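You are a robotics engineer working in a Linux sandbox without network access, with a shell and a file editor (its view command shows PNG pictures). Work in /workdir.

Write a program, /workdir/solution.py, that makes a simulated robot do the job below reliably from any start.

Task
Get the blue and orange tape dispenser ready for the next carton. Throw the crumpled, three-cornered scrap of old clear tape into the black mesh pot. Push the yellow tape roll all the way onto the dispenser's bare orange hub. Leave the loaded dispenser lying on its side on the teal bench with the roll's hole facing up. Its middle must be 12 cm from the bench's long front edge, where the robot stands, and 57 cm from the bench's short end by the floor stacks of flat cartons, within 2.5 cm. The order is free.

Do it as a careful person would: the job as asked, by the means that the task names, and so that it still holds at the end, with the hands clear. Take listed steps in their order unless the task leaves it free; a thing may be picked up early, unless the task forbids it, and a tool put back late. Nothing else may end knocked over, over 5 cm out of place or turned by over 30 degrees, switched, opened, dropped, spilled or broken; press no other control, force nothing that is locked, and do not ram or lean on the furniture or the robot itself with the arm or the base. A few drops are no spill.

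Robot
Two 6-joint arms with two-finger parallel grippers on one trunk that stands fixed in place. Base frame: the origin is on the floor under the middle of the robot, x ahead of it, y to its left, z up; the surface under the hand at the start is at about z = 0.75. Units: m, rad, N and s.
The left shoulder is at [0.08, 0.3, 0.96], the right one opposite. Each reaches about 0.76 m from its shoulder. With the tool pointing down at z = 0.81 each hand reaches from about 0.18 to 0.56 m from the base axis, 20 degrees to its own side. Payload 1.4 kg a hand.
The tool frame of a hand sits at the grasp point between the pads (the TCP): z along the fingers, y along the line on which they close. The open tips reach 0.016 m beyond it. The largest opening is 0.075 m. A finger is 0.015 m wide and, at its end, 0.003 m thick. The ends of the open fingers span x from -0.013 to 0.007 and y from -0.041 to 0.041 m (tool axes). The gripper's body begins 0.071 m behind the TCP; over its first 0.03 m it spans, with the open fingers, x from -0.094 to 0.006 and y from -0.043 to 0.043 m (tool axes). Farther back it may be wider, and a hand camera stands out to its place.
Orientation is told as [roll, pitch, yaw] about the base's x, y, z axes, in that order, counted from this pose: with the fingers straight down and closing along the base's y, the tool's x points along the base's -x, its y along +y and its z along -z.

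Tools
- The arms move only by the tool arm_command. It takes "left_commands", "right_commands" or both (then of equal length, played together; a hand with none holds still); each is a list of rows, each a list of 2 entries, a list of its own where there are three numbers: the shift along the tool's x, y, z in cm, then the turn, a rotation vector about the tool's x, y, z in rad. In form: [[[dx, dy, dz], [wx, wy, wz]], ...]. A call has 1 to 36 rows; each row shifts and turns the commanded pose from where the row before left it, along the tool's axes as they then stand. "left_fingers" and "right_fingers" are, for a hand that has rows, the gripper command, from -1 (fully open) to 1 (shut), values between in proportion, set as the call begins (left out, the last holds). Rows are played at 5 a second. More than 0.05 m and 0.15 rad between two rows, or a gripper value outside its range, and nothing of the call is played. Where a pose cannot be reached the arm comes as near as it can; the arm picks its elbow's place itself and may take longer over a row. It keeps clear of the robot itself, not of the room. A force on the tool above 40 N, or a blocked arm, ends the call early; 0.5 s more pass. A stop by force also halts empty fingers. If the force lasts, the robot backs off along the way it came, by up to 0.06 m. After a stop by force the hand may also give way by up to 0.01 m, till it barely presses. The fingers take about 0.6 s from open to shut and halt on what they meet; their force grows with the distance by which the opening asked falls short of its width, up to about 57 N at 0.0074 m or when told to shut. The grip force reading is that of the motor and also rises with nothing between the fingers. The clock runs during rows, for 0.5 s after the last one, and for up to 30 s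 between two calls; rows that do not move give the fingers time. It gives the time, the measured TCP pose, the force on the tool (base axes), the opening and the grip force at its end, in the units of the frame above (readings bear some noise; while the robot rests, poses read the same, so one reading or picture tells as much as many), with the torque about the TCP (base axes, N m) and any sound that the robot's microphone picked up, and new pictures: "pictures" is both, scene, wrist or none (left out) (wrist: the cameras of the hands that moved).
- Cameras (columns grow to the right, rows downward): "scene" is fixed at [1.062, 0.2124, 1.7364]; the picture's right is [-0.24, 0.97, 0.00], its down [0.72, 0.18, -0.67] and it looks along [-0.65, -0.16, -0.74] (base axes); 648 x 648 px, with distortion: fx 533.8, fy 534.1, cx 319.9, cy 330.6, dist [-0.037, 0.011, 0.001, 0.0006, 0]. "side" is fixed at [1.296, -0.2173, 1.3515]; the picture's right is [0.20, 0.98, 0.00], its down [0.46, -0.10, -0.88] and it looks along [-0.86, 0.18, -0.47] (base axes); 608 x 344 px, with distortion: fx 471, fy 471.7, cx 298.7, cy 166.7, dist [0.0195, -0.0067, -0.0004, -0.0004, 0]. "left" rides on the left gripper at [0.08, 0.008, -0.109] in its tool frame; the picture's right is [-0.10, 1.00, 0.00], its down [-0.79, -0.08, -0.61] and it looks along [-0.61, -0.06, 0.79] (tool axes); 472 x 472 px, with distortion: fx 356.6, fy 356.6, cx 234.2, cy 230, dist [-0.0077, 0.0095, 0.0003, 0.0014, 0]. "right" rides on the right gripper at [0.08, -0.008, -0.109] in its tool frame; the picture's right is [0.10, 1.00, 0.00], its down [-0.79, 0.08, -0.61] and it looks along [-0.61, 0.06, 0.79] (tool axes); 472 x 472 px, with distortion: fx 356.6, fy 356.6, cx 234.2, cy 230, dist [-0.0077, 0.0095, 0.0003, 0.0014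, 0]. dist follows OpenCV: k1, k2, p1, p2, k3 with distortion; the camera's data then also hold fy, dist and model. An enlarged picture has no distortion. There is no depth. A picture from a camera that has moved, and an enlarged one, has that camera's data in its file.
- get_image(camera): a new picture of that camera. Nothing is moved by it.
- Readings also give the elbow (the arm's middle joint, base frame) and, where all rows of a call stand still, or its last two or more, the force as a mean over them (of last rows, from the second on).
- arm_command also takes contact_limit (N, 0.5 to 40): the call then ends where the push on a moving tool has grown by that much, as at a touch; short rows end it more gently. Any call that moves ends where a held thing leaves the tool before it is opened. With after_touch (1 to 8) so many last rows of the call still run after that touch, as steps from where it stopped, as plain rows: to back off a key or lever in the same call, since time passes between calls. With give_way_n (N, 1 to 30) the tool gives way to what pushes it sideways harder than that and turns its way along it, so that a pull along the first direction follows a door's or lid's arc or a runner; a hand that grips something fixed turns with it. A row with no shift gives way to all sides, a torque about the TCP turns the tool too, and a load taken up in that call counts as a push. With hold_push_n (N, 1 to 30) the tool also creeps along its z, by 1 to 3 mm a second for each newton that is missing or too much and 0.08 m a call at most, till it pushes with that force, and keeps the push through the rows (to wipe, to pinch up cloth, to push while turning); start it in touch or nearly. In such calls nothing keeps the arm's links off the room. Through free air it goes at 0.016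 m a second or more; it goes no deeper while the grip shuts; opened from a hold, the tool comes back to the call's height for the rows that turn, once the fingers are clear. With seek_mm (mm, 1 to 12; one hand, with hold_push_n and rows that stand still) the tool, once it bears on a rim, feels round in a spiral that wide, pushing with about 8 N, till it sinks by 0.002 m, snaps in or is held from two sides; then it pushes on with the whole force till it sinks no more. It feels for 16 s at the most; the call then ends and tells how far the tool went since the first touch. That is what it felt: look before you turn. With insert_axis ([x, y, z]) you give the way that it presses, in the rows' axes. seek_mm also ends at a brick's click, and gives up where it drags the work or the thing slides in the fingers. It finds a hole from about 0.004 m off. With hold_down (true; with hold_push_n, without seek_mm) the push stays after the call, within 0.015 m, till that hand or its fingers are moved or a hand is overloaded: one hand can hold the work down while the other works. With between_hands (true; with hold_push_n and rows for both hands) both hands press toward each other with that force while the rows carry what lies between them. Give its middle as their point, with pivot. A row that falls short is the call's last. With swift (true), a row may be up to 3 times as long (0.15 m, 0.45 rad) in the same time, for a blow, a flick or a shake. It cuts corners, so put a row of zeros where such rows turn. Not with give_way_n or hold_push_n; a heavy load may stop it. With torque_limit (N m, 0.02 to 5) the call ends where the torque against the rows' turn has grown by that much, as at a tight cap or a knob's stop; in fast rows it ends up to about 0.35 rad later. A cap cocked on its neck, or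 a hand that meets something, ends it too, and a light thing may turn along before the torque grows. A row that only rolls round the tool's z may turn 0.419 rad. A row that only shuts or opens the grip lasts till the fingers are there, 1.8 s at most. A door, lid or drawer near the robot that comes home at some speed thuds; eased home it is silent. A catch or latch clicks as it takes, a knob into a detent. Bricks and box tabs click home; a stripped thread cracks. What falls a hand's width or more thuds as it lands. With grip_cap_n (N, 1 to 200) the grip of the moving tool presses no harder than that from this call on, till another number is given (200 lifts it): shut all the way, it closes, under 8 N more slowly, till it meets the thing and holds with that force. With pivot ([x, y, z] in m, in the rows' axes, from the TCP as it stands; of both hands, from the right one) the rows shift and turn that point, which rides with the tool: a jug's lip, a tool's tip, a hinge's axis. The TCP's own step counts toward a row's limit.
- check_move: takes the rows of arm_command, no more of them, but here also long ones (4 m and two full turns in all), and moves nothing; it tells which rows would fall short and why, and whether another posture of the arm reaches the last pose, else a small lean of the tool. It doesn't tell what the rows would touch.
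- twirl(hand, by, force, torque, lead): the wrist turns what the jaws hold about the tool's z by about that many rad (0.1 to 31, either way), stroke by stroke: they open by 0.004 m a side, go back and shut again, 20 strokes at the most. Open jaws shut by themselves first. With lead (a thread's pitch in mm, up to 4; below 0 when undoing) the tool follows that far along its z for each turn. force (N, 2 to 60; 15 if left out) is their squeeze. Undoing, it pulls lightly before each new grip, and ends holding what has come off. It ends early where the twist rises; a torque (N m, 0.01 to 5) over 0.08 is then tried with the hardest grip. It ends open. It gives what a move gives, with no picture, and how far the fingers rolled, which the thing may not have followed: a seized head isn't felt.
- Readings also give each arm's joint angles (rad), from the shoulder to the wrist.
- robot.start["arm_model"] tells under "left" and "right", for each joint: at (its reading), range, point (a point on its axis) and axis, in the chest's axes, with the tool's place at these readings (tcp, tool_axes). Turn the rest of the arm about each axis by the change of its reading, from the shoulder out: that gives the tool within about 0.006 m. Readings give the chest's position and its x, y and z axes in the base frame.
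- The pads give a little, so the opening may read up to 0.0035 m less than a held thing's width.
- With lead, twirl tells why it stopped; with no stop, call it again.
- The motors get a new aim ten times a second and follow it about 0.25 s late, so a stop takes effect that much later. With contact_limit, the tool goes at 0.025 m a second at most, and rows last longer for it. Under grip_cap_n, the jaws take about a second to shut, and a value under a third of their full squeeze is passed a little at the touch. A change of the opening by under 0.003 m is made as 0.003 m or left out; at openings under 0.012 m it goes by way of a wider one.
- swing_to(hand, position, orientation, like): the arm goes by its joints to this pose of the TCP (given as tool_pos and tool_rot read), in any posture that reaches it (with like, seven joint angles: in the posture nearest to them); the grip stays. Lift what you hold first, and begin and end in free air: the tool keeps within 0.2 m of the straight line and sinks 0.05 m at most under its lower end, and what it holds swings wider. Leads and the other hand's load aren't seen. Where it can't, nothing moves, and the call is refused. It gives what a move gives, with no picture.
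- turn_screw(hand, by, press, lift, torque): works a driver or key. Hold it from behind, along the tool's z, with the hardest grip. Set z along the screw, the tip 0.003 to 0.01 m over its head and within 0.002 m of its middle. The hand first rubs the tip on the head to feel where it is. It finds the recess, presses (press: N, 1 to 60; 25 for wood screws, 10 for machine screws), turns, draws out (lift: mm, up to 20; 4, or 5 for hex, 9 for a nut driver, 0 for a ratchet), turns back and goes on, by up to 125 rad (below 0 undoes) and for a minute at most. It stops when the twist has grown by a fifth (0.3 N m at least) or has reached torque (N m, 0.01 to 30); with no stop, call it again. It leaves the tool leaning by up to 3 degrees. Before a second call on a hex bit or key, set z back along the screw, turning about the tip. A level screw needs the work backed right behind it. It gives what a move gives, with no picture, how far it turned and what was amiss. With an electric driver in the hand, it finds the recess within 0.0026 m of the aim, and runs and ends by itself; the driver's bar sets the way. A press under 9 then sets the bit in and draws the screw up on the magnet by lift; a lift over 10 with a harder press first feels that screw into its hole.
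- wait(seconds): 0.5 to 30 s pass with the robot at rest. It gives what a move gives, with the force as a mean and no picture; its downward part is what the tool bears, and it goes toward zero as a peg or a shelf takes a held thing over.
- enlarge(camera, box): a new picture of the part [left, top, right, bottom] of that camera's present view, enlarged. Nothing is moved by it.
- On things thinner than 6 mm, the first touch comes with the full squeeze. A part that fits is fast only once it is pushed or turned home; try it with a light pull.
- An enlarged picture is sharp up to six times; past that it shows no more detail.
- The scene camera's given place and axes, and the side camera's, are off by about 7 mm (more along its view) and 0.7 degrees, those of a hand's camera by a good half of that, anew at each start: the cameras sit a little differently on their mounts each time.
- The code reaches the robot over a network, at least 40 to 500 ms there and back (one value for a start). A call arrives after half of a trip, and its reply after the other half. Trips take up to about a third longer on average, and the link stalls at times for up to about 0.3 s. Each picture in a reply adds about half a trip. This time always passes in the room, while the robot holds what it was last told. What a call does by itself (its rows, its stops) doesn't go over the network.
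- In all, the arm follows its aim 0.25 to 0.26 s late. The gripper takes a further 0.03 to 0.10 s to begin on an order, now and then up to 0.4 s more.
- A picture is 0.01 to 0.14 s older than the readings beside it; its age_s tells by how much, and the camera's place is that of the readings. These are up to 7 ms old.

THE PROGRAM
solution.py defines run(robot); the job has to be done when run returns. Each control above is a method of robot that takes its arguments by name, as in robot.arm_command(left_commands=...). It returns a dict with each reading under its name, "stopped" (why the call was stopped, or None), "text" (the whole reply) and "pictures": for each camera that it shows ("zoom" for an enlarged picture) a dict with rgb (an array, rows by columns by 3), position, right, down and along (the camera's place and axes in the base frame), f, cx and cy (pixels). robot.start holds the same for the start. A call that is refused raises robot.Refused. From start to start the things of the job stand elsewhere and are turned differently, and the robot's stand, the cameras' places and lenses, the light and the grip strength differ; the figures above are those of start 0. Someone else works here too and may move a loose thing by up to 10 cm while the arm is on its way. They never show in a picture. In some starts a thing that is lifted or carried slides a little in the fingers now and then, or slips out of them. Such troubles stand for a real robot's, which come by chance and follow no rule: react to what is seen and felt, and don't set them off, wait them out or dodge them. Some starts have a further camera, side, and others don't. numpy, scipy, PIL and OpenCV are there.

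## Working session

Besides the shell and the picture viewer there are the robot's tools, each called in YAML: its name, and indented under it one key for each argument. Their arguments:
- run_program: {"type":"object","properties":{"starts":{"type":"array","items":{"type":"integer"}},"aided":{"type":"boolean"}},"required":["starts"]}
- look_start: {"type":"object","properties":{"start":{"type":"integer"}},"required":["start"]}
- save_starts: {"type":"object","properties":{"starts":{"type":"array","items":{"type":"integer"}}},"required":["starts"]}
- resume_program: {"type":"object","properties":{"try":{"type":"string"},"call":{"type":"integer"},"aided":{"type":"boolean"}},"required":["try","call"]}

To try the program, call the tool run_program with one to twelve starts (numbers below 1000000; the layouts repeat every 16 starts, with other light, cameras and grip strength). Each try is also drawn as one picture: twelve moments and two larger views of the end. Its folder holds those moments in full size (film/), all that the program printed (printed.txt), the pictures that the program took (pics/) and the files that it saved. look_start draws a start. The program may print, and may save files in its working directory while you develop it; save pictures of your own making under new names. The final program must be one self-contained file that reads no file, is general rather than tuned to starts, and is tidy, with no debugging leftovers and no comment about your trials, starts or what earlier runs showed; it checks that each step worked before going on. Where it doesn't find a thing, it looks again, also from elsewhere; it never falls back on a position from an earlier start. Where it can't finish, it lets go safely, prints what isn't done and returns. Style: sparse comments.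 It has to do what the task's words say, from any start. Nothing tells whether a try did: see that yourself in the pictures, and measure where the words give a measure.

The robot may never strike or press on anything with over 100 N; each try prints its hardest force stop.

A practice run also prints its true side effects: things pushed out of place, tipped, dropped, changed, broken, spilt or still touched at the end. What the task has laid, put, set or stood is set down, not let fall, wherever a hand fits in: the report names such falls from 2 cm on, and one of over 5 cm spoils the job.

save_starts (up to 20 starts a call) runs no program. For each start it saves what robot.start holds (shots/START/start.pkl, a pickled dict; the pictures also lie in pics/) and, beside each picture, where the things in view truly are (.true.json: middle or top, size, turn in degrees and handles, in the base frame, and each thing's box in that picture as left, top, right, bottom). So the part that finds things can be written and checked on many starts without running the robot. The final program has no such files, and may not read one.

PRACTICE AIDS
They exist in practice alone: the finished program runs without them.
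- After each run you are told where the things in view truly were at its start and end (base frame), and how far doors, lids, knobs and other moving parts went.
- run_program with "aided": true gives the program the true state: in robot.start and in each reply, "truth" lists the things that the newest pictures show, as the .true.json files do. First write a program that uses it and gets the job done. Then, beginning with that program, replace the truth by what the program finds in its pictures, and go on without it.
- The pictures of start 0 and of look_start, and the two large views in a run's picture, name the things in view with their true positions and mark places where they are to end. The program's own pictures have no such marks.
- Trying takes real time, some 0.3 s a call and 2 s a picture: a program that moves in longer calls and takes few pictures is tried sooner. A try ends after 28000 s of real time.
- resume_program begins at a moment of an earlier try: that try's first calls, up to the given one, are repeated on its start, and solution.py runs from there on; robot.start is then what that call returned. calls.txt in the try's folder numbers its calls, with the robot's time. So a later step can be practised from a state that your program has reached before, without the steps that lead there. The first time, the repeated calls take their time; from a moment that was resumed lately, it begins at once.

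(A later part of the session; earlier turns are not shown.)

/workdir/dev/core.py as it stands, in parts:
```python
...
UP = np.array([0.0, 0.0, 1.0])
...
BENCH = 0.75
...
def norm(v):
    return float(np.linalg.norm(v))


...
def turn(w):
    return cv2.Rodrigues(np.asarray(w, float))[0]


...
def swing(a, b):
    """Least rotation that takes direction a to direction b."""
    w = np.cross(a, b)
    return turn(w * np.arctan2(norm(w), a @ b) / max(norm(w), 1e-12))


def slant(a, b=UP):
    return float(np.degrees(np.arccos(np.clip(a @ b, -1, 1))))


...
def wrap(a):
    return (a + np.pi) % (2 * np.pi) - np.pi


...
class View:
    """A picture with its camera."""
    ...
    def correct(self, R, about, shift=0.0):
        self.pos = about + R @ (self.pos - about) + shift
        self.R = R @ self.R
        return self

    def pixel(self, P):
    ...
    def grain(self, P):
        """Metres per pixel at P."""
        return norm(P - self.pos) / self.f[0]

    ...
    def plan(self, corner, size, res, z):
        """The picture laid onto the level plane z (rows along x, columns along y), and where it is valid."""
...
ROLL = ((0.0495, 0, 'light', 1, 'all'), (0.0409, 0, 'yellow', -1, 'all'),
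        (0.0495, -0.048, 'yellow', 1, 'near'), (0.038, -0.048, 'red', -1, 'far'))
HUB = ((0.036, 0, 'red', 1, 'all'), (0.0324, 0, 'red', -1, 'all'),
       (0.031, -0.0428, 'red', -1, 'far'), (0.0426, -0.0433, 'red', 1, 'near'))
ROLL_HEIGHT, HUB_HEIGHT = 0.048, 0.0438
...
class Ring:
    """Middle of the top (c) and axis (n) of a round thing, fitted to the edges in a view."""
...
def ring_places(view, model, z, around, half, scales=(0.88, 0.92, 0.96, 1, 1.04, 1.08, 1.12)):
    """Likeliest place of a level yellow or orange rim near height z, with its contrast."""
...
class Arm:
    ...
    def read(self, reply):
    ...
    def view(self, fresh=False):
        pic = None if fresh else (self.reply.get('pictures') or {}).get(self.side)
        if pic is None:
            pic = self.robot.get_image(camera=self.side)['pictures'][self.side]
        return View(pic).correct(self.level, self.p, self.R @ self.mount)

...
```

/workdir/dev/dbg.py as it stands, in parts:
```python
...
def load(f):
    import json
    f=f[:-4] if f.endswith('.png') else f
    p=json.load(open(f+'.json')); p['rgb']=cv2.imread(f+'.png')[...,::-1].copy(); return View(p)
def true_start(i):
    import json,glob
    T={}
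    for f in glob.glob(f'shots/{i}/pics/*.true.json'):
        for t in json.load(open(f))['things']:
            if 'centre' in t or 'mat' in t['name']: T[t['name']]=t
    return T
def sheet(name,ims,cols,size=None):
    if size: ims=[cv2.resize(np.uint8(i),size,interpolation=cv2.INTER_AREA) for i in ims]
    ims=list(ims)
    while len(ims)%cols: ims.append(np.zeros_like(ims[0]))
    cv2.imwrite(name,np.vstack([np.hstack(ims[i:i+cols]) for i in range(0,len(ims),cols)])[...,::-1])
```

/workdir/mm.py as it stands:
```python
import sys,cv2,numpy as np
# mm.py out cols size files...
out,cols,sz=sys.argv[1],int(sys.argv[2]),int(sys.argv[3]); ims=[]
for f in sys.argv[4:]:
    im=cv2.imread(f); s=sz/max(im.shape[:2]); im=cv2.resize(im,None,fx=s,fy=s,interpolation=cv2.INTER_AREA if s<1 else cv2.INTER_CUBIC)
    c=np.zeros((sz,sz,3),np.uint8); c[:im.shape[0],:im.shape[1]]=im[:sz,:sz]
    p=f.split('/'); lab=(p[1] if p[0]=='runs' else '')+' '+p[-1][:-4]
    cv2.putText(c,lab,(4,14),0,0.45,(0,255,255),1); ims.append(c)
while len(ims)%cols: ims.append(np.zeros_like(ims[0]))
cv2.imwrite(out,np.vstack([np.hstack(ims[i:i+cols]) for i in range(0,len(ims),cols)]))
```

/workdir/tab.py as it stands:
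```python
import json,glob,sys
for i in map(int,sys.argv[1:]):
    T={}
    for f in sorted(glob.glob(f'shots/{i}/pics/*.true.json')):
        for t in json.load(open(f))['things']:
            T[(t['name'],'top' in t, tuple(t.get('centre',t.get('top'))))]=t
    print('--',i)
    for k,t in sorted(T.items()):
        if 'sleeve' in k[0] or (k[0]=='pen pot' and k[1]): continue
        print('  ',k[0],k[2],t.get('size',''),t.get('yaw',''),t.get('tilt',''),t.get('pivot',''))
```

View /workdir/v/a.png

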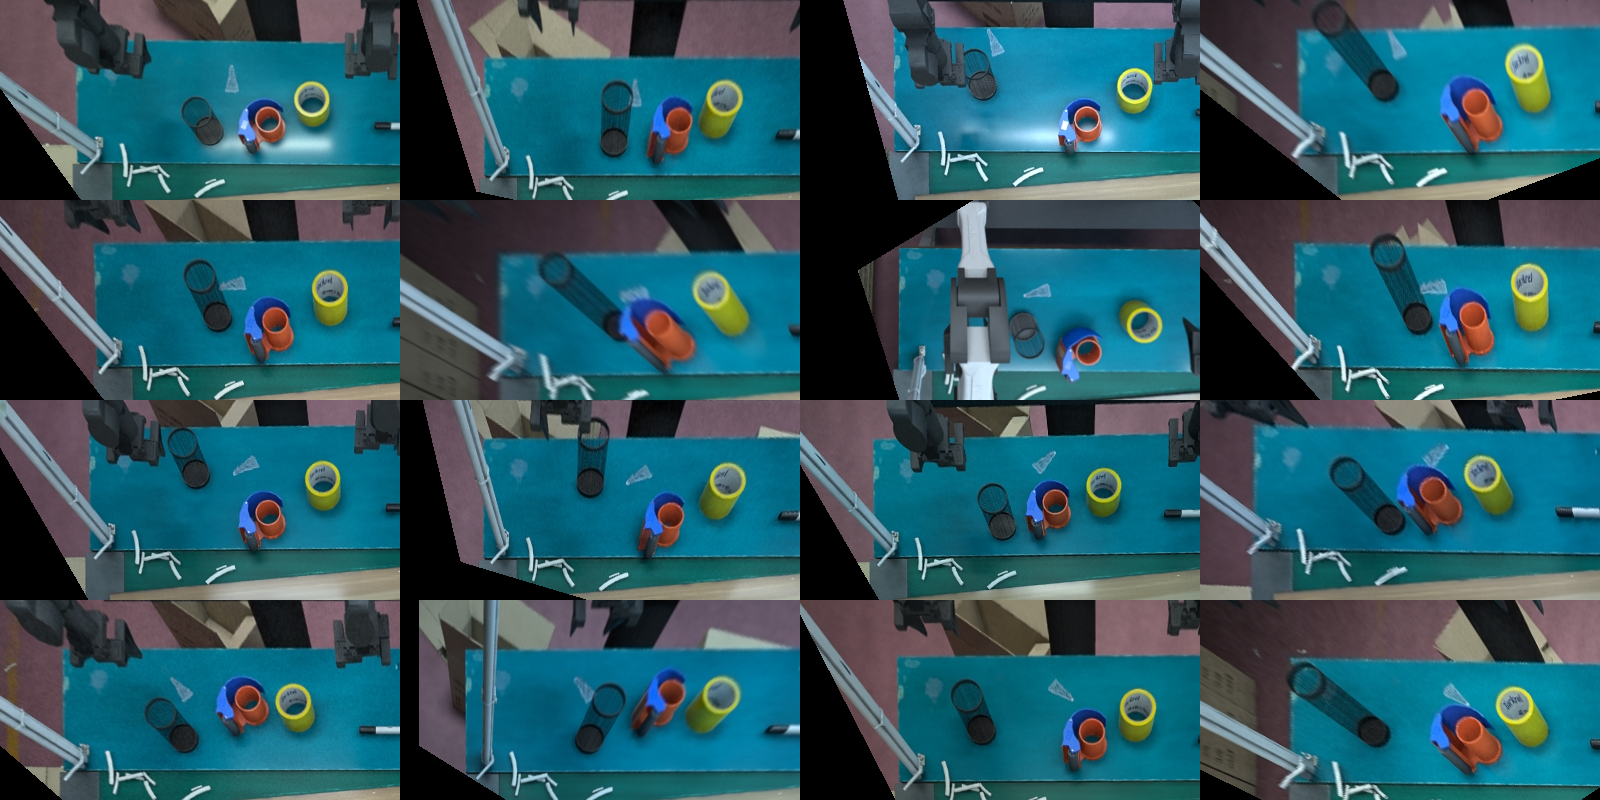

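```bash
cd /workdir && cat > dev/see.py <<'E'


def tealness(im):
    cold = im[..., 1:].min(-1)
    return (cold - im[..., 0]) / (cold + 15)


def blueness(im):
    return np.clip(((im[..., 2] - im[..., 1]) / (im[..., 2] + 20) - 0.22) / 0.12, 0, 1) * (im[..., 0] > 0.25 * im[..., 1])


def band(res, *rings):
    """A kernel that sums the means over rings (inner radius, outer radius, weight)."""
    m = int(max(r[1] for r in rings) / res) + 1
    d = np.hypot(*np.mgrid[-m:m + 1, -m:m + 1]) * res
    masks = [np.clip((d - a) / res + 0.5, 0, 1) * np.clip((b - d) / res + 0.5, 0, 1) for a, b, _ in rings]
    return np.float32(sum(r[2] * k / k.sum() for r, k in zip(rings, masks)))


def respond(im, kernel):
    return cv2.filter2D(np.float32(im), -1, kernel, borderType=cv2.BORDER_CONSTANT)


def find_pot(view, around, half):
    """Score and middle of the pot's mouth: a colourless floor and a dark rim against the teal."""
    res, corner = 0.002, np.asarray(around)[:2] - half
    im, valid = view.plan(corner, (2 * half, 2 * half), res, BENCH + 0.005)
    grey = np.clip((0.45 - np.ptp(im, axis=-1) / (im.max(-1) + 25)) / 0.2, 0, 1) * valid
    teal = np.clip((tealness(im) - 0.15) / 0.2, 0, 1) * valid
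    floor = respond(grey, band(res, (0, 0.036, 1))) * respond(teal, band(res, (0.044, 0.054, 1)))
    im, valid = view.plan(corner, (2 * half, 2 * half), res, POT_TOP - 0.003)
    blue = np.log(im[..., 2] + 20)
    ridge = np.clip(ndi.grey_closing(blue, (9, 9)) - blue, 0, 0.35) / 0.35 * valid
    rim = respond(ridge, band(res, (0.0365, 0.0405, 1), (0.026, 0.032, -0.5), (0.045, 0.051, -0.5)))
    score = ndi.maximum_filter(floor, 5) * (0.2 + np.clip(rim, 0, None))
    i = np.unravel_index(score.argmax(), score.shape)
    return float(score[i]), np.r_[corner + np.array(i) * res, POT_TOP]


def find_scrap(view, around, half, res, allowed=None):
    """Score, middle and heading of the point of a pale three-cornered outline on the teal."""
    corner = np.asarray(around)[:2] - half
    im, valid = view.plan(corner, (2 * half, 2 * half), res, BENCH + 0.005)
    r, g, b = np.moveaxis(im, -1, 0)
    teal = (tealness(im) > 0.3) & valid
    if teal.mean() < 0.02:
        return 0.0, np.r_[around[:2], BENCH], 0.0
    pale = r * np.clip((b - r) / 10 + 0.5, 0, 1) * np.clip((0.4 - (b - g) / (b + 20)) / 0.1, 0, 1) / np.median(g[teal])
    sigma = max(0.002, 0.7 * view.grain(np.r_[around[:2], BENCH]))
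    slopes = [ndi.gaussian_filter(pale, 0.0017 / res, order=o) * sigma / res / 0.06 for o in ((1, 0), (0, 1))]
    pad = int(0.06 / res)
    rises = [np.pad(valid * ndi.maximum_filter(np.clip(np.cos(a) * slopes[0] + np.sin(a) * slopes[1] - 0.5 * np.abs(np.sin(a) * slopes[0] - np.cos(a) * slopes[1]), 0, 1), int(0.002 / res) * 2 + 1), pad) for a in np.arange(16) * np.pi / 8]
    fill, ground = np.pad(np.float32((pale > 0.3) & (tealness(im) < 0.5) & valid), pad), np.pad(np.float32(teal), pad)
    sides = [(p, q, int(norm(q - p) / 0.006) + 1) for p, q in zip(SCRAP, np.roll(SCRAP, -1, 0))]
    points = np.array([p + (q - p) * (k + 0.5) / n for p, q, n in sides for k in range(n)])
    inward = np.array([np.arctan2(*(q - p)[::-1]) - np.pi / 2 for p, q, n in sides for k in range(n)])
    normals = np.c_[np.cos(inward), np.sin(inward)]

    def mean(layers, at, a):
        at = np.round(at @ turn(a * UP)[:2, :2].T / res).astype(int) + pad
        return sum(layer[i:i + len(r), j:j + r.shape[1]] for layer, (i, j) in zip(layers, at)) / len(at)

    best = (-1.0, None, 0.0)
    mask = 1.0 if allowed is None else allowed(corner + res * np.stack(np.indices(r.shape), -1))
    for a in np.arange(0, 2 * np.pi, np.radians(6)):
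        edge = mean([rises[int(round(k / (np.pi / 8))) % 16] for k in inward + a], points, a)
        inside = mean([fill] * 99, (0.55 * points + [-0.004, 0])[::3], a)
        outside = mean([ground] * 99, (points - 0.009 * normals)[::3], a)
        score = edge * (0.4 + 0.6 * inside) * (0.4 + 0.6 * outside) * mask
        i = np.unravel_index(score.argmax(), score.shape)
        if score[i] > best[0]:
            best = (float(score[i]), np.r_[corner + np.array(i) * res, BENCH], a)
    return best


def dispenser_yaw(view, hub):
    """Score and turn of the dispenser about its hub, from its blue plate and brake."""
    yaws = np.radians(np.arange(0, 360, 2.0))
    blue = blueness(np.float32(view.rgb))

    def share(points):
        P = np.array([hub * [1, 1, 0] + points @ turn(a * UP).T for a in yaws]) + (hub[2] - HUB_HEIGHT) * UP
        uv = view.pixel(P)
        return ndi.map_coordinates(blue, [uv[..., 1], uv[..., 0]], order=1).mean(1)

    score = 0.6 * share(PLATE) + 0.4 * share(BRAKE) - 0.5 * share(BESIDE)
    score = ndi.gaussian_filter1d(score, 1.5, mode='wrap')
    return float(score.max()), float(yaws[score.argmax()])


def border(teal, valid, res):
    """Support, offset and slope of the straight edge at which the teal begins along the rows' index."""
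    first = teal.argmax(0)
    at = np.nonzero(teal.any(0) & (first > 5) & valid[np.maximum(first - 5, 0), np.arange(len(first))])[0]
    best = (0.0, 0.0, 0.0)
    if len(at) < 20:
        return best
    everywhere = np.nonzero(teal.any(0))[0]
    for slope in np.arange(-0.08, 0.081, 0.005):
        offsets = first[at] - slope * at
        tried = np.arange(offsets.min(), offsets.max() + 1)[:, None]
        near = np.abs(offsets - tried) < 0.003 / res
        merit = near.sum(1) - 3 * (first[everywhere] - slope * everywhere < tried - 0.007 / res).sum(1)
        if merit.max() * res > best[0]:
            on = at[near[merit.argmax()]]
            best = (merit.max() * res, on, first[on] - 0.5)
    return best


def bench_edges(view):
    """Points on the bench's front edge and on its right-hand end."""
    res, corner = 0.002, np.array([0.05, -0.85])
    im, valid = view.plan(corner, (0.56, 1.3), res, BENCH)
    teal = ndi.binary_opening((tealness(im) > 0.3) & valid, np.ones((3, 3)))
    labels, _ = ndi.label(teal)
    teal &= (np.bincount(labels.ravel()) > 0.001 / res ** 2)[labels]
    front, end = np.zeros((0, 2)), np.zeros((0, 2))
    support, on, first = border(teal, valid, res)
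    if support > 0.1:
        front = corner + res * np.c_[first, on]
        teal[int(np.median(first) + 0.3 / res):] = False
    support, on, first = border(teal.T, valid.T, res)
    if support > 0.05:
        end = corner + res * np.c_[on, first]
    return front, end
E
cat > dev/shapes.py <<'E'
POT_TOP, POT_RADIUS = 0.848, 0.04
SCRAP = 0.001 * np.array([(-40, 19), (-12, 13), (12, 7), (40, 3), (40, -5), (13, -10), (-20, -18), (-39, -20)])
def _d(pts,z): return np.c_[0.001*np.array(pts,float),np.full(len(pts),z)]@turn(np.radians(118)*UP)
PLATE=_d([(-12,-58),(0,-60),(0,-68),(12,-58),(12,-72),(24,-54),(24,-64),(24,-75),(36,-48),(36,-60),(36,-76),(48,-40),(48,-54),(48,-78),(60,-38),(62,-50)],.059)
BRAKE=_d([(-41,36),(-50,21),(-54,8),(-53,-5),(-48,-21),(-42,-37),(-30,-50)],.052)
BESIDE=_d([(-25,50),(-10,56),(10,56),(30,48),(46,32),(55,10),(60,-18),(76,-28),(84,-50),(70,-75),(60,-94),(30,-92),(0,-84)],.059)
E
cat > t2.py <<'E'
import time,sys
for f in 'core dbg shapes see'.split(): exec(open(f'dev/{f}.py').read())
what=sys.argv[1]; out=[]
for i in range(int(sys.argv[2]) if len(sys.argv)>2 else 96):
    s=pickle.load(open(f'shots/{i}/start.pkl','rb')); T=true_start(i)
    for cam in ('scene','side'):
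        v=View(s['pictures'][cam]); t0=time.time()
        sc,g=ring_places(v,ROLL,.798,(.43,0),.4,(1,)); tr=np.array(T['new tape roll']['centre'])
        off=(g-tr)*[1,1,0] if norm((g-tr)[:2])<.06 else np.zeros(3)
        if what=='pot':
            sc,c=find_pot(v,(.43,-.05),.4); e=1000*(c-off-T['pen pot']['centre'])[:2]
            out.append((sc,norm(e),i,cam))
        if what=='scrap':
            t=T.get('crumpled tape scrap')
            if t is None: continue
            M=np.array(T['teal bench mat']['top'])+off
            allowed=lambda P:(P[...,0]>M[0]-.18)&(P[...,0]<M[0]+.16)&(P[...,1]>M[1]-.6)
            sc,c,a=find_scrap(v,(.43,-.12),.3,.002,allowed); e=1000*(c-off-t['centre'])[:2]
            sc2,c2,_=find_scrap(v,(.43,-.12),.3,.002,lambda P:allowed(P)&(np.linalg.norm(P-(t['centre']+off)[:2],axis=-1)>.06))
            out.append((sc,norm(e),i,cam,round(np.degrees(wrap(a-np.radians(t['yaw']-90)))),round(sc2,2),(c2-M)[:2].round(2)))
        if what=='yaw':
            th=np.array(T['tape hub']['centre']); sc,h=ring_places(v,HUB,.794,(.43,0),.4,(1,)); e=norm((h-off-th)[:2])*1000
            s2,y=dispenser_yaw(v,h); s3,_=dispenser_yaw(v,g)
            out.append((s2,e,i,cam,round(np.degrees(y)-T['tape dispenser']['yaw']),round(sc),round(s3,2)))
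        if what=='edge':
            M=np.array(T['teal bench mat']['top'])+off; f,e=bench_edges(v)
            ef=1000*(np.polyval(np.polyfit(f[:,1],f[:,0],1),M[1])-M[0]+.18) if len(f) else np.nan
            ee=1000*(np.median(e[:,1])-M[1]+.64) if len(e) else np.nan
            out.append((len(e),ee,i,cam,len(f),round(ef,1)))
print('time',time.time()-t0)
for o in sorted(out,key=lambda o:o[0])[:25]: print('%.2f %.0f'%o[:2],*o[2:])
print('worst')
for o in sorted(out,key=lambda o:-abs(np.nan_to_num(o[1])))[:20]: print('%.2f %.0f'%o[:2],*o[2:])
print('scores',np.percentile([o[0] for o in out],[0,5,25,50,75,100]),'err',np.nanpercentile([o[1] for o in out],[0,5,25,50,75,95,100]))
for k in range(4,len(out[0])):
    try: print(k,np.nanpercentile([o[k] for o in out],[0,5,25,50,75,95,100]))
    except Exception as e: pass
E
python t2.py pot & python t2.py edge > /tmp/e.txt; wait; cat /tmp/e.txt
```

```text
time 0.10836577415466309
0.21 4 9 side
0.22 35 24 side
0.25 21 8 side
0.26 12 71 side
0.35 26 65 side
0.38 17 11 side
0.40 6 11 scene
0.46 11 84 side
0.47 16 92 side
0.50 3 37 side
0.53 6 81 side
0.55 8 19 side
0.55 9 5 scene
0.58 0 0 scene
0.58 4 6 side
0.60 3 29 scene
0.60 7 5 side
0.61 3 34 scene
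0.61 1 1 scene
0.62 3 27 side
0.62 6 16 scene
0.62 5 95 scene
0.64 6 67 scene
0.64 13 60 side
0.64 13 3 side
worst
0.22 35 24 side
0.35 26 65 side
0.25 21 8 side
0.38 17 11 side
0.83 17 83 side
0.47 16 92 side
0.83 14 62 side
0.64 13 3 side
0.98 13 88 side
0.64 13 60 side
0.97 12 46 scene
0.26 12 71 side
0.94 11 13 side
0.46 11 84 side
0.95 11 65 scene
0.74 11 49 side
0.91 10 1 side
0.90 10 50 side
0.71 10 40 scene
0.74 10 19 scene
scores [0.2126 0.5126 0.7212 0.872  0.9601 1.0444] err [ 0.      1.4142  2.9571  4.4721  7.1061 12.4416 34.7131]
time 0.08002948760986328
0.00 nan 1 scene 312 -2.6
0.00 nan 10 scene 313 2.0
0.00 nan 31 scene 276 2.2
0.00 nan 43 scene 411 -3.4
0.00 nan 45 scene 369 4.5
0.00 nan 56 scene 265 1.3
0.00 nan 57 scene 347 -0.7
0.00 nan 59 scene 406 0.6
0.00 nan 75 scene 362 2.8
0.00 nan 77 scene 399 -4.4
0.00 nan 94 scene 265 -2.1
41.00 28 79 scene 319 0.8
43.00 28 63 scene 345 1.8
49.00 31 86 scene 429 2.5
52.00 26 11 scene 340 -0.6
61.00 16 82 scene 366 -1.7
62.00 17 55 scene 371 1.2
64.00 29 36 scene 243 1.9
66.00 19 89 scene 276 -4.2
68.00 19 52 scene 258 -3.3
68.00 14 95 scene 394 -4.4
69.00 20 40 side 398 -2.7
74.00 21 86 side 416 -0.7
76.00 11 37 scene 265 -10.3
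77.00 23 35 side 194 -3.9
worst
78.00 49 8 side 218 -9.1
128.00 -39 24 side 183 -33.4
99.00 37 3 side 176 -8.4
92.00 34 19 scene 328 1.6
111.00 34 68 scene 226 -5.1
109.00 34 28 scene 235 3.5
118.00 34 92 side 254 -1.0
143.00 33 13 scene 0 nan
113.00 33 30 side 267 -2.7
149.00 32 20 side 385 5.6
77.00 32 47 side 393 1.2
103.00 32 11 side 421 0.7
145.00 31 76 scene 0 nan
49.00 31 86 scene 429 2.5
114.00 31 88 side 368 -0.0
93.00 30 0 side 426 4.6
122.00 30 12 scene 340 2.6
129.00 30 58 scene 352 0.2
64.00 29 36 scene 243 1.9
123.00 29 39 scene 231 0.8
scores [  0.   0.  93. 109. 120. 151.] err [-39.   1.  12.  18.  24.  32.  49.]
4 [  0.   132.55 250.   313.   386.25 433.35 454.  ]
5 [-33.5  -16.05  -6.55  -2.9   -0.25   2.35   5.6 ]
```

```bash
cd /workdir && cat > t1.py <<'E'
for f in 'core dbg shapes see'.split(): exec(open(f'dev/{f}.py').read())
ims=[]; acc=0; n=0
for i in range(96):
    s=pickle.load(open(f'shots/{i}/start.pkl','rb')); T=true_start(i); M=np.array(T['teal bench mat']['top'])
    for cam in ('scene','side'):
        v=View(s['pictures'][cam])
        sc,g=ring_places(v,ROLL,.798,(.43,0),.4,(1,)); tr=np.array(T['new tape roll']['centre'])
        off=(g-tr)*[1,1,0] if norm((g-tr)[:2])<.06 else np.zeros(3)
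        im,ok=v.plan((M+off)[:2]+[-.25,-.72],(.4999,.2999),.001,.75); acc=acc+im*ok[...,None]; n=n+ok[...,None]
        if i in (0,9,44,13,70) : 
            im=np.uint8(im*ok[...,None]).copy(); im[::4,80]=255; im[70,::4]=255; ims.append(im)
m=np.uint8(acc/n); m[::4,80]=255; m[70,::4]=255; ims=ims[:9]+[m]
sheet('v/a.png',ims,5)
E
python t1.py
```

```text
(no output)
```

View /workdir/v/a.png

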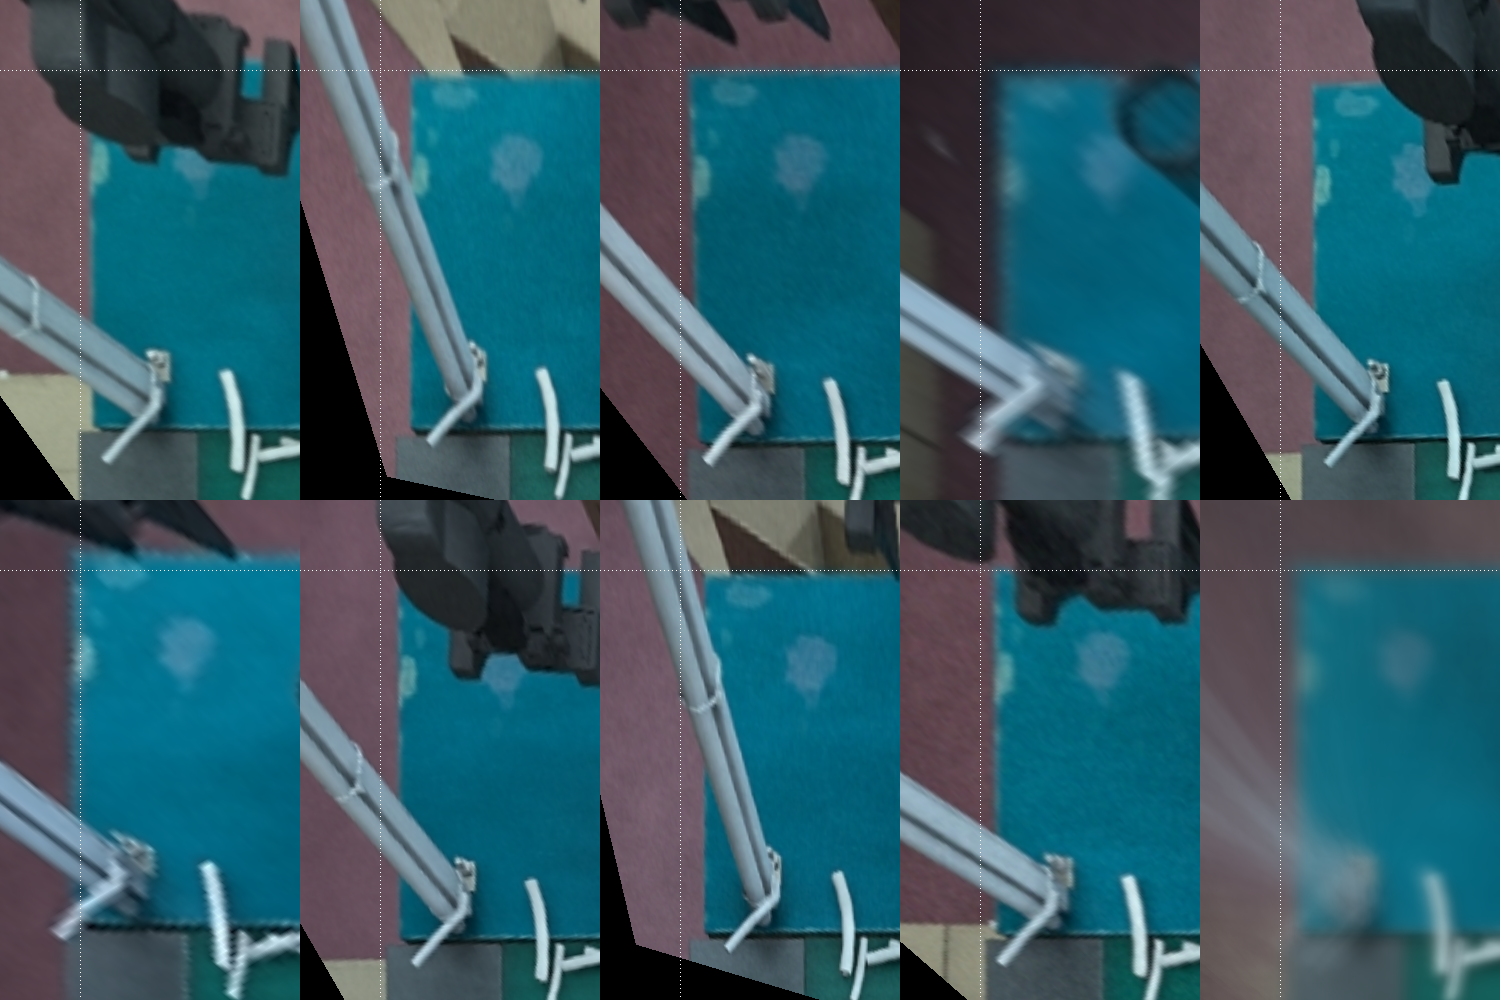

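```bash
cd /workdir && ls runs/002_start15/pics runs/003_start15/pics | grep png | tr '\n' ' '; python tab.py 15; cat dev/e1.py; python mm.py v/a.png 4 400 $(ls runs/002_start15/pics/*right.png runs/003_start15/pics/*right.png | head -12)
```

```text
000_left.png 000_right.png 000_scene.png 000_side.png 001_zoom.png 002_zoom.png 003_zoom.png 004_zoom.png 005_zoom.png 006_zoom.png 007_zoom.png 008_zoom.png 009_zoom.png 010_zoom.png 011_zoom.png 000_left.png 000_right.png 000_scene.png 000_side.png 003_left.png 046_left.png 048_left.png 048_scene.png 050_left.png 050_scene.png 051_left.png 051_scene.png 052_left.png 052_scene.png 053_left.png 053_scene.png 054_left.png 054_scene.png 055_left.png 056_right.png 058_right.png -- 15
   crumpled tape scrap (0.339, -0.092, 0.755) [0.039, 0.082, 0.011] 96.0 0 
   marker pen (0.45, 0.45, 0.759) [0.135, 0.02, 0.018] -90.0 0 
   new tape roll (0.4, 0.2, 0.774) [0.099, 0.099, 0.048] -90.0 0 
   pen pot (0.498, -0.168, 0.799) [0.08, 0.08, 0.098] -78.0 0 
   tape brake (0.374, 0.034, 0.78)    [0.399, -0.001, 0.78]
   tape dispenser (0.426, 0.031, 0.78) [0.14, 0.09, 0.059] 118.0 0 
   tape hub (0.415, 0.056, 0.773)    [0.415, 0.056, 0.78]
   teal bench mat (0.38, 0.12, 0.75) [1.04, 0.34] -90.0  
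def run(robot):
    LOG.append(robot.start)
    T=truth(robot.start); L=Arm(robot,'left'); Rr=Arm(robot,'right')
    roll=np.array(T['new tape roll']['centre']); hub=np.array(T['tape hub']['centre'])
    L.hold();L.hold()
    r=L.go([roll[0],roll[1]+0.044,0.86],TR(),pictures='wrist'); print(r['text'])
    L.hold();L.hold()
    for d in [[.001,0,0]]*5+[[-.001,0,0]]*6+[[0,.001,0]]*5+[[0,-.001,0]]*6+[[0,0,.001]]*6+[[0,0,-.001]]*6:
        L.cmd([[(100*L.cR.T@d).tolist(),[0,0,0]]])
    L.go([roll[0],roll[1],0.87],TR(),pictures='wrist')
    L.go([roll[0],roll[1]+0.044,0.83],TR(),pictures='both')
    L.go([roll[0],roll[1]+0.044,0.88],TR())
    L.go([hub[0],hub[1],0.87],TR(),pictures='both')
    L.go([hub[0]+.03,hub[1],0.88],TR(0,-0.3),pictures='both')
    L.go([hub[0],hub[1]+.035,0.84],TR(-0.5,0),pictures='both')
    L.go([hub[0],hub[1],0.87],TR(-1.5,0),pictures='both')
    L.go([hub[0],hub[1],0.87],TR(0.8,0),pictures='both')
    L.go([.3,.3,.9],TR(),fingers=1,pictures='wrist')
    Rr.go([.33,-.5,.85],TR(-.5),pictures='wrist')
    Rr.go([.26,-.46,.85],TR(-1.57),pictures='wrist')
    dump()
```

View /workdir/v/a.png

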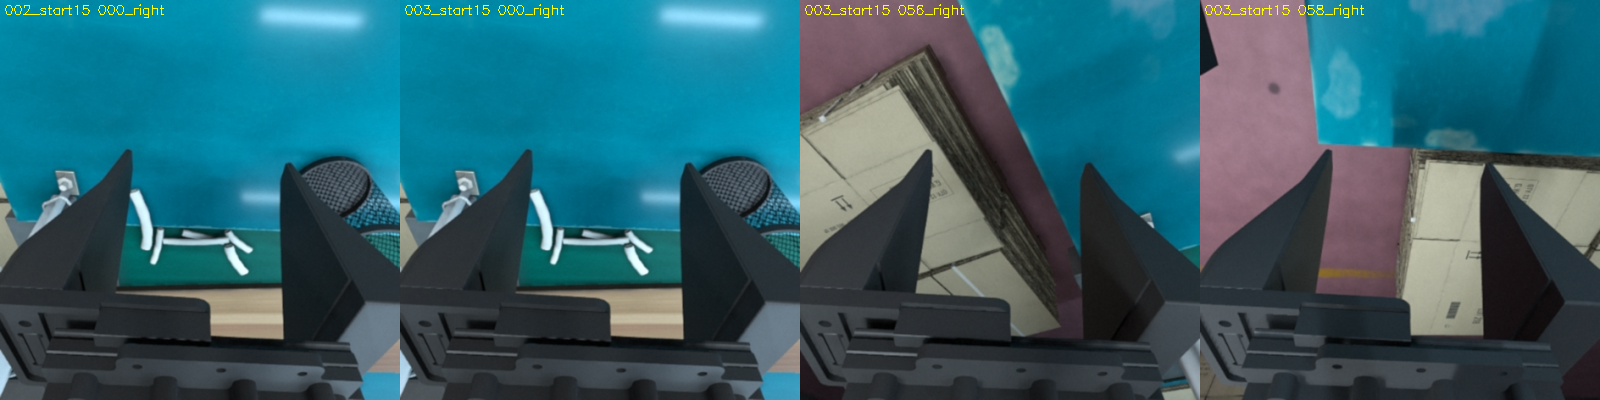

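```bash
cd /workdir && cat > t1.py <<'E'
for f in 'core dbg shapes see'.split(): exec(open(f'dev/{f}.py').read())
for n in ('056','058'):
    v=load(f'runs/003_start15/pics/{n}_right.png'); f,e=bench_edges(v); print(n,len(f),len(e),np.median(f[:,0]) if len(f) else 0,np.median(e[:,1]) if len(e) else 0, 'expected',.38-.18,.12-.64)
out=[]
for i in range(96):
    s=pickle.load(open(f'shots/{i}/start.pkl','rb')); T=true_start(i); M=np.array(T['teal bench mat']['top'])
    for cam in ('scene','side'):
        v=View(s['pictures'][cam])
        sc,g=ring_places(v,ROLL,.798,(.43,0),.4,(1,)); tr=np.r_[T['new tape roll']['centre'][:2],.798]
        r=Ring(v,ROLL,g)
        if r.seen<.75: continue
        fix=swing(r.n,UP); c=v.pos+fix@(r.c-v.pos); p0=v.pos.copy(); v.correct(fix,v.pos,tr-c)
        f,e=bench_edges(v)
        if len(e)<50 or len(f)<100: continue
        pf=np.polyfit(f[:,1],f[:,0],1); pe=np.polyfit(e[:,0],e[:,1],1)
        out.append((cam=='side',1000*(np.polyval(pf,M[1])-M[0]),1000*(np.polyval(pe,M[0]-.06)-M[1]),np.degrees(pf[0]),np.degrees(pe[0]),*(1000*(tr-c)),slant(r.n)))
o=np.array(out)
for k in (0,1): print(len(o[o[:,0]==k]),np.median(o[o[:,0]==k],0),o[o[:,0]==k].std(0))
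E
python t1.py
```

```text
056 0 117 0 -0.491 expected 0.2 -0.52
058 0 108 0 -0.489 expected 0.2 -0.52
71 [   0.     -182.1042 -623.414     0.0456    0.0979    6.3264    0.1072    2.9069    0.5268] [0.     2.9306 2.2778 0.5657 0.716  7.7577 8.3442 7.5087 0.257 ]
80 [   1.     -177.1345 -624.2156   -0.1449   -0.6866    1.8833    0.2374   15.3091    0.8617] [0.     5.1739 6.9265 0.9331 0.7151 5.5287 5.1074 9.794  0.4275]
```

```bash
cd /workdir && (python t2.py scrap > /tmp/s.txt & python t2.py yaw > /tmp/e.txt; wait; cat /tmp/s.txt /tmp/e.txt)
```

```text
time 0.3608269691467285
0.59 478 4 side 87 0.59 [ 0.16 -0.49]
0.61 109 22 side -167 0.61 [ 0.03 -0.21]
0.62 171 77 side -41 0.62 [-0.18  0.06]
0.71 31 19 side -72 0.68 [ 0.16 -0.49]
0.78 4 14 scene 8 0.58 [ 0.16 -0.48]
0.79 480 84 side -93 0.79 [ 0.16 -0.49]
0.79 38 65 side -100 0.49 [-0.18  0.03]
0.83 7 24 side 4 0.68 [ 0.01 -0.26]
0.85 5 52 side -165 0.57 [ 0.16 -0.47]
0.87 7 56 side 4 0.71 [ 0.16 -0.48]
0.88 4 29 side -5 0.51 [ 0.1  -0.12]
0.88 7 34 side -4 0.61 [-0.18 -0.15]
0.89 6 16 side -6 0.66 [ 0.07 -0.16]
0.90 6 11 side 5 0.69 [ 0.16 -0.47]
0.91 9 57 side -2 0.6 [ 0.16 -0.48]
0.92 3 73 side -8 0.84 [ 0.01 -0.17]
0.92 8 81 side 2 0.63 [ 0.   -0.06]
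0.92 4 36 side -3 0.59 [ 0.15 -0.48]
0.92 9 9 side -2 0.76 [ 0.16 -0.48]
0.92 1 1 side -10 0.69 [ 0.14 -0.14]
0.92 18 21 side 1 0.7 [ 0.16 -0.48]
0.92 11 50 side -4 0.57 [-0.17 -0.35]
0.93 4 33 side -4 0.66 [ 0.12 -0.13]
0.93 12 92 side -6 0.72 [ 0.16 -0.46]
0.93 15 8 side 4 0.72 [ 0.16 -0.46]
worst
0.79 480 84 side -93 0.79 [ 0.16 -0.49]
0.59 478 4 side 87 0.59 [ 0.16 -0.49]
0.62 171 77 side -41 0.62 [-0.18  0.06]
0.61 109 22 side -167 0.61 [ 0.03 -0.21]
0.79 38 65 side -100 0.49 [-0.18  0.03]
0.71 31 19 side -72 0.68 [ 0.16 -0.49]
0.94 22 69 side 1 0.65 [ 0.16 -0.47]
0.92 18 21 side 1 0.7 [ 0.16 -0.48]
0.94 16 5 side 7 0.65 [ 0.11 -0.17]
0.93 15 8 side 4 0.72 [ 0.16 -0.46]
0.97 13 60 side 0 0.57 [-0.18 -0.19]
0.95 13 21 scene 1 0.64 [ 0.16 -0.12]
0.94 13 53 side 7 0.72 [ 0.16 -0.47]
1.00 13 23 scene -1 0.58 [ 0.07 -0.13]
0.98 12 88 side 4 0.58 [ 0.12 -0.15]
0.93 12 92 side -6 0.72 [ 0.16 -0.46]
1.00 12 5 scene 1 0.73 [ 0.09 -0.13]
0.94 11 47 side 0 0.63 [-0.18 -0.37]
1.00 11 46 scene -4 0.65 [ 0.15 -0.48]
1.00 11 94 side 2 0.62 [ 0.16 -0.48]
scores [0.5866 0.8789 0.978  1.     1.     1.    ] err [  0.       1.4142   3.1623   5.       7.2111  14.0401 480.3353]
4 [-167.   -8.   -5.   -2.    0.    4.   87.]
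5 [0.46   0.5155 0.5875 0.64   0.71   0.78   0.84  ]
6 [-0.51 -0.48 -0.19 -0.1   0.09  0.16  0.16]
time 0.12263059616088867
0.37 4 70 side 0 51 0.0
0.45 4 68 side 2 66 0.0
0.47 2 54 side 2 62 0.0
0.48 3 58 side 0 62 0.0
0.52 1 7 scene 0 90 0.02
0.52 5 5 scene 2 117 0.0
0.53 1 17 scene 4 107 0.0
0.54 1 73 scene 2 111 0.0
0.55 3 22 side 34 65 0.08
0.55 3 36 scene 2 102 0.0
0.56 2 61 side 4 67 0.0
0.57 3 12 scene 2 102 0.0
0.58 2 81 scene 4 106 0.0
0.58 1 42 side 24 80 0.0
0.58 4 26 side 2 69 0.0
0.59 2 37 scene 2 117 0.0
0.60 1 39 side 6 53 0.05
0.61 1 52 scene 2 113 0.0
0.61 1 74 scene 0 109 0.0
0.62 1 0 scene 2 100 0.02
0.62 3 28 scene 2 111 0.0
0.62 1 73 side 8 117 0.0
0.62 2 79 scene 2 114 0.0
0.62 1 44 side 2 81 0.0
0.63 4 74 side 4 63 0.0
worst
0.75 10 8 side 4 76 0.0
0.80 9 24 side 24 64 0.0
0.80 7 60 side 0 95 0.0
0.87 7 71 side 10 59 0.01
0.81 7 5 side 4 95 0.0
0.76 6 11 side 4 86 0.03
0.79 6 50 side 2 91 0.0
0.73 6 92 side 4 81 0.0
0.81 5 65 scene 2 107 0.0
0.78 5 92 scene 2 124 0.0
0.52 5 5 scene 2 117 0.0
0.75 5 88 side 2 98 0.0
0.63 4 74 side 4 63 0.0
0.70 4 40 scene 2 113 0.0
0.58 4 26 side 2 69 0.0
0.77 4 32 side 2 77 0.0
0.70 4 44 scene -2 118 0.0
0.74 4 9 scene 0 107 0.0
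0.73 4 19 side 6 106 0.0
0.65 4 68 scene 2 87 0.0
scores [0.3748 0.5569 0.6609 0.7406 0.7891 0.8892] err [0.     1.     1.     2.     3.     5.     9.8489]
4 [-2.  0.  0.  2.  4.  8. 34.]
5 [ 43.   60.1  78.   98.  111.  128.  150. ]
6 [0.     0.     0.     0.     0.     0.0345 0.09  ]
```

```bash
cd /workdir && P=runs/009_start2/pics; python mm.py v/a.png 4 400 $P/025_left.png $P/029_left.png $P/034_left.png $P/037_left.png $P/040_left.png $P/042_left.png $P/043_left.png $P/044_left.png $P/046_left.png $P/055_left.png $P/058_left.png $P/059_left.png; cat $P/047_zoom.json; echo; cat $P/000_side.json; echo; grep -n enlarge runs/009_start2/calls.txt | head -20
```

```text
{"position": [1.3507, 0.186, 1.2643], "right": [-0.1676, 0.9859, 0.0], "down": [0.3119, 0.053, -0.9486], "along": [-0.9352, -0.159, -0.3163], "f": 2131.1, "cx": 275.1, "cy": -37.7, "age_s": 0.041}
{"position": [1.3507, 0.186, 1.2643], "right": [-0.1676, 0.9859, 0.0], "down": [0.3119, 0.053, -0.9486], "along": [-0.9352, -0.159, -0.3163], "f": 467.8, "cx": 298.7, "cy": 166.7, "fy": 468.5, "dist": [0.0195, -0.0067, -0.0004, -0.0004, 0], "model": "radial", "age_s": 0.049}
4:4 8.0 s enlarge
6:6 9.4 s enlarge
8:8 15.0 s enlarge
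10:10 16.6 s enlarge
13:13 23.8 s enlarge
15:15 26.0 s enlarge
17:17 27.8 s enlarge
19:19 31.0 s enlarge
40:40 67.5 s enlarge
42:42 69.3 s enlarge
44:44 71.6 s enlarge
58:58 93.8 s enlarge
59:59 93.9 s enlarge
```

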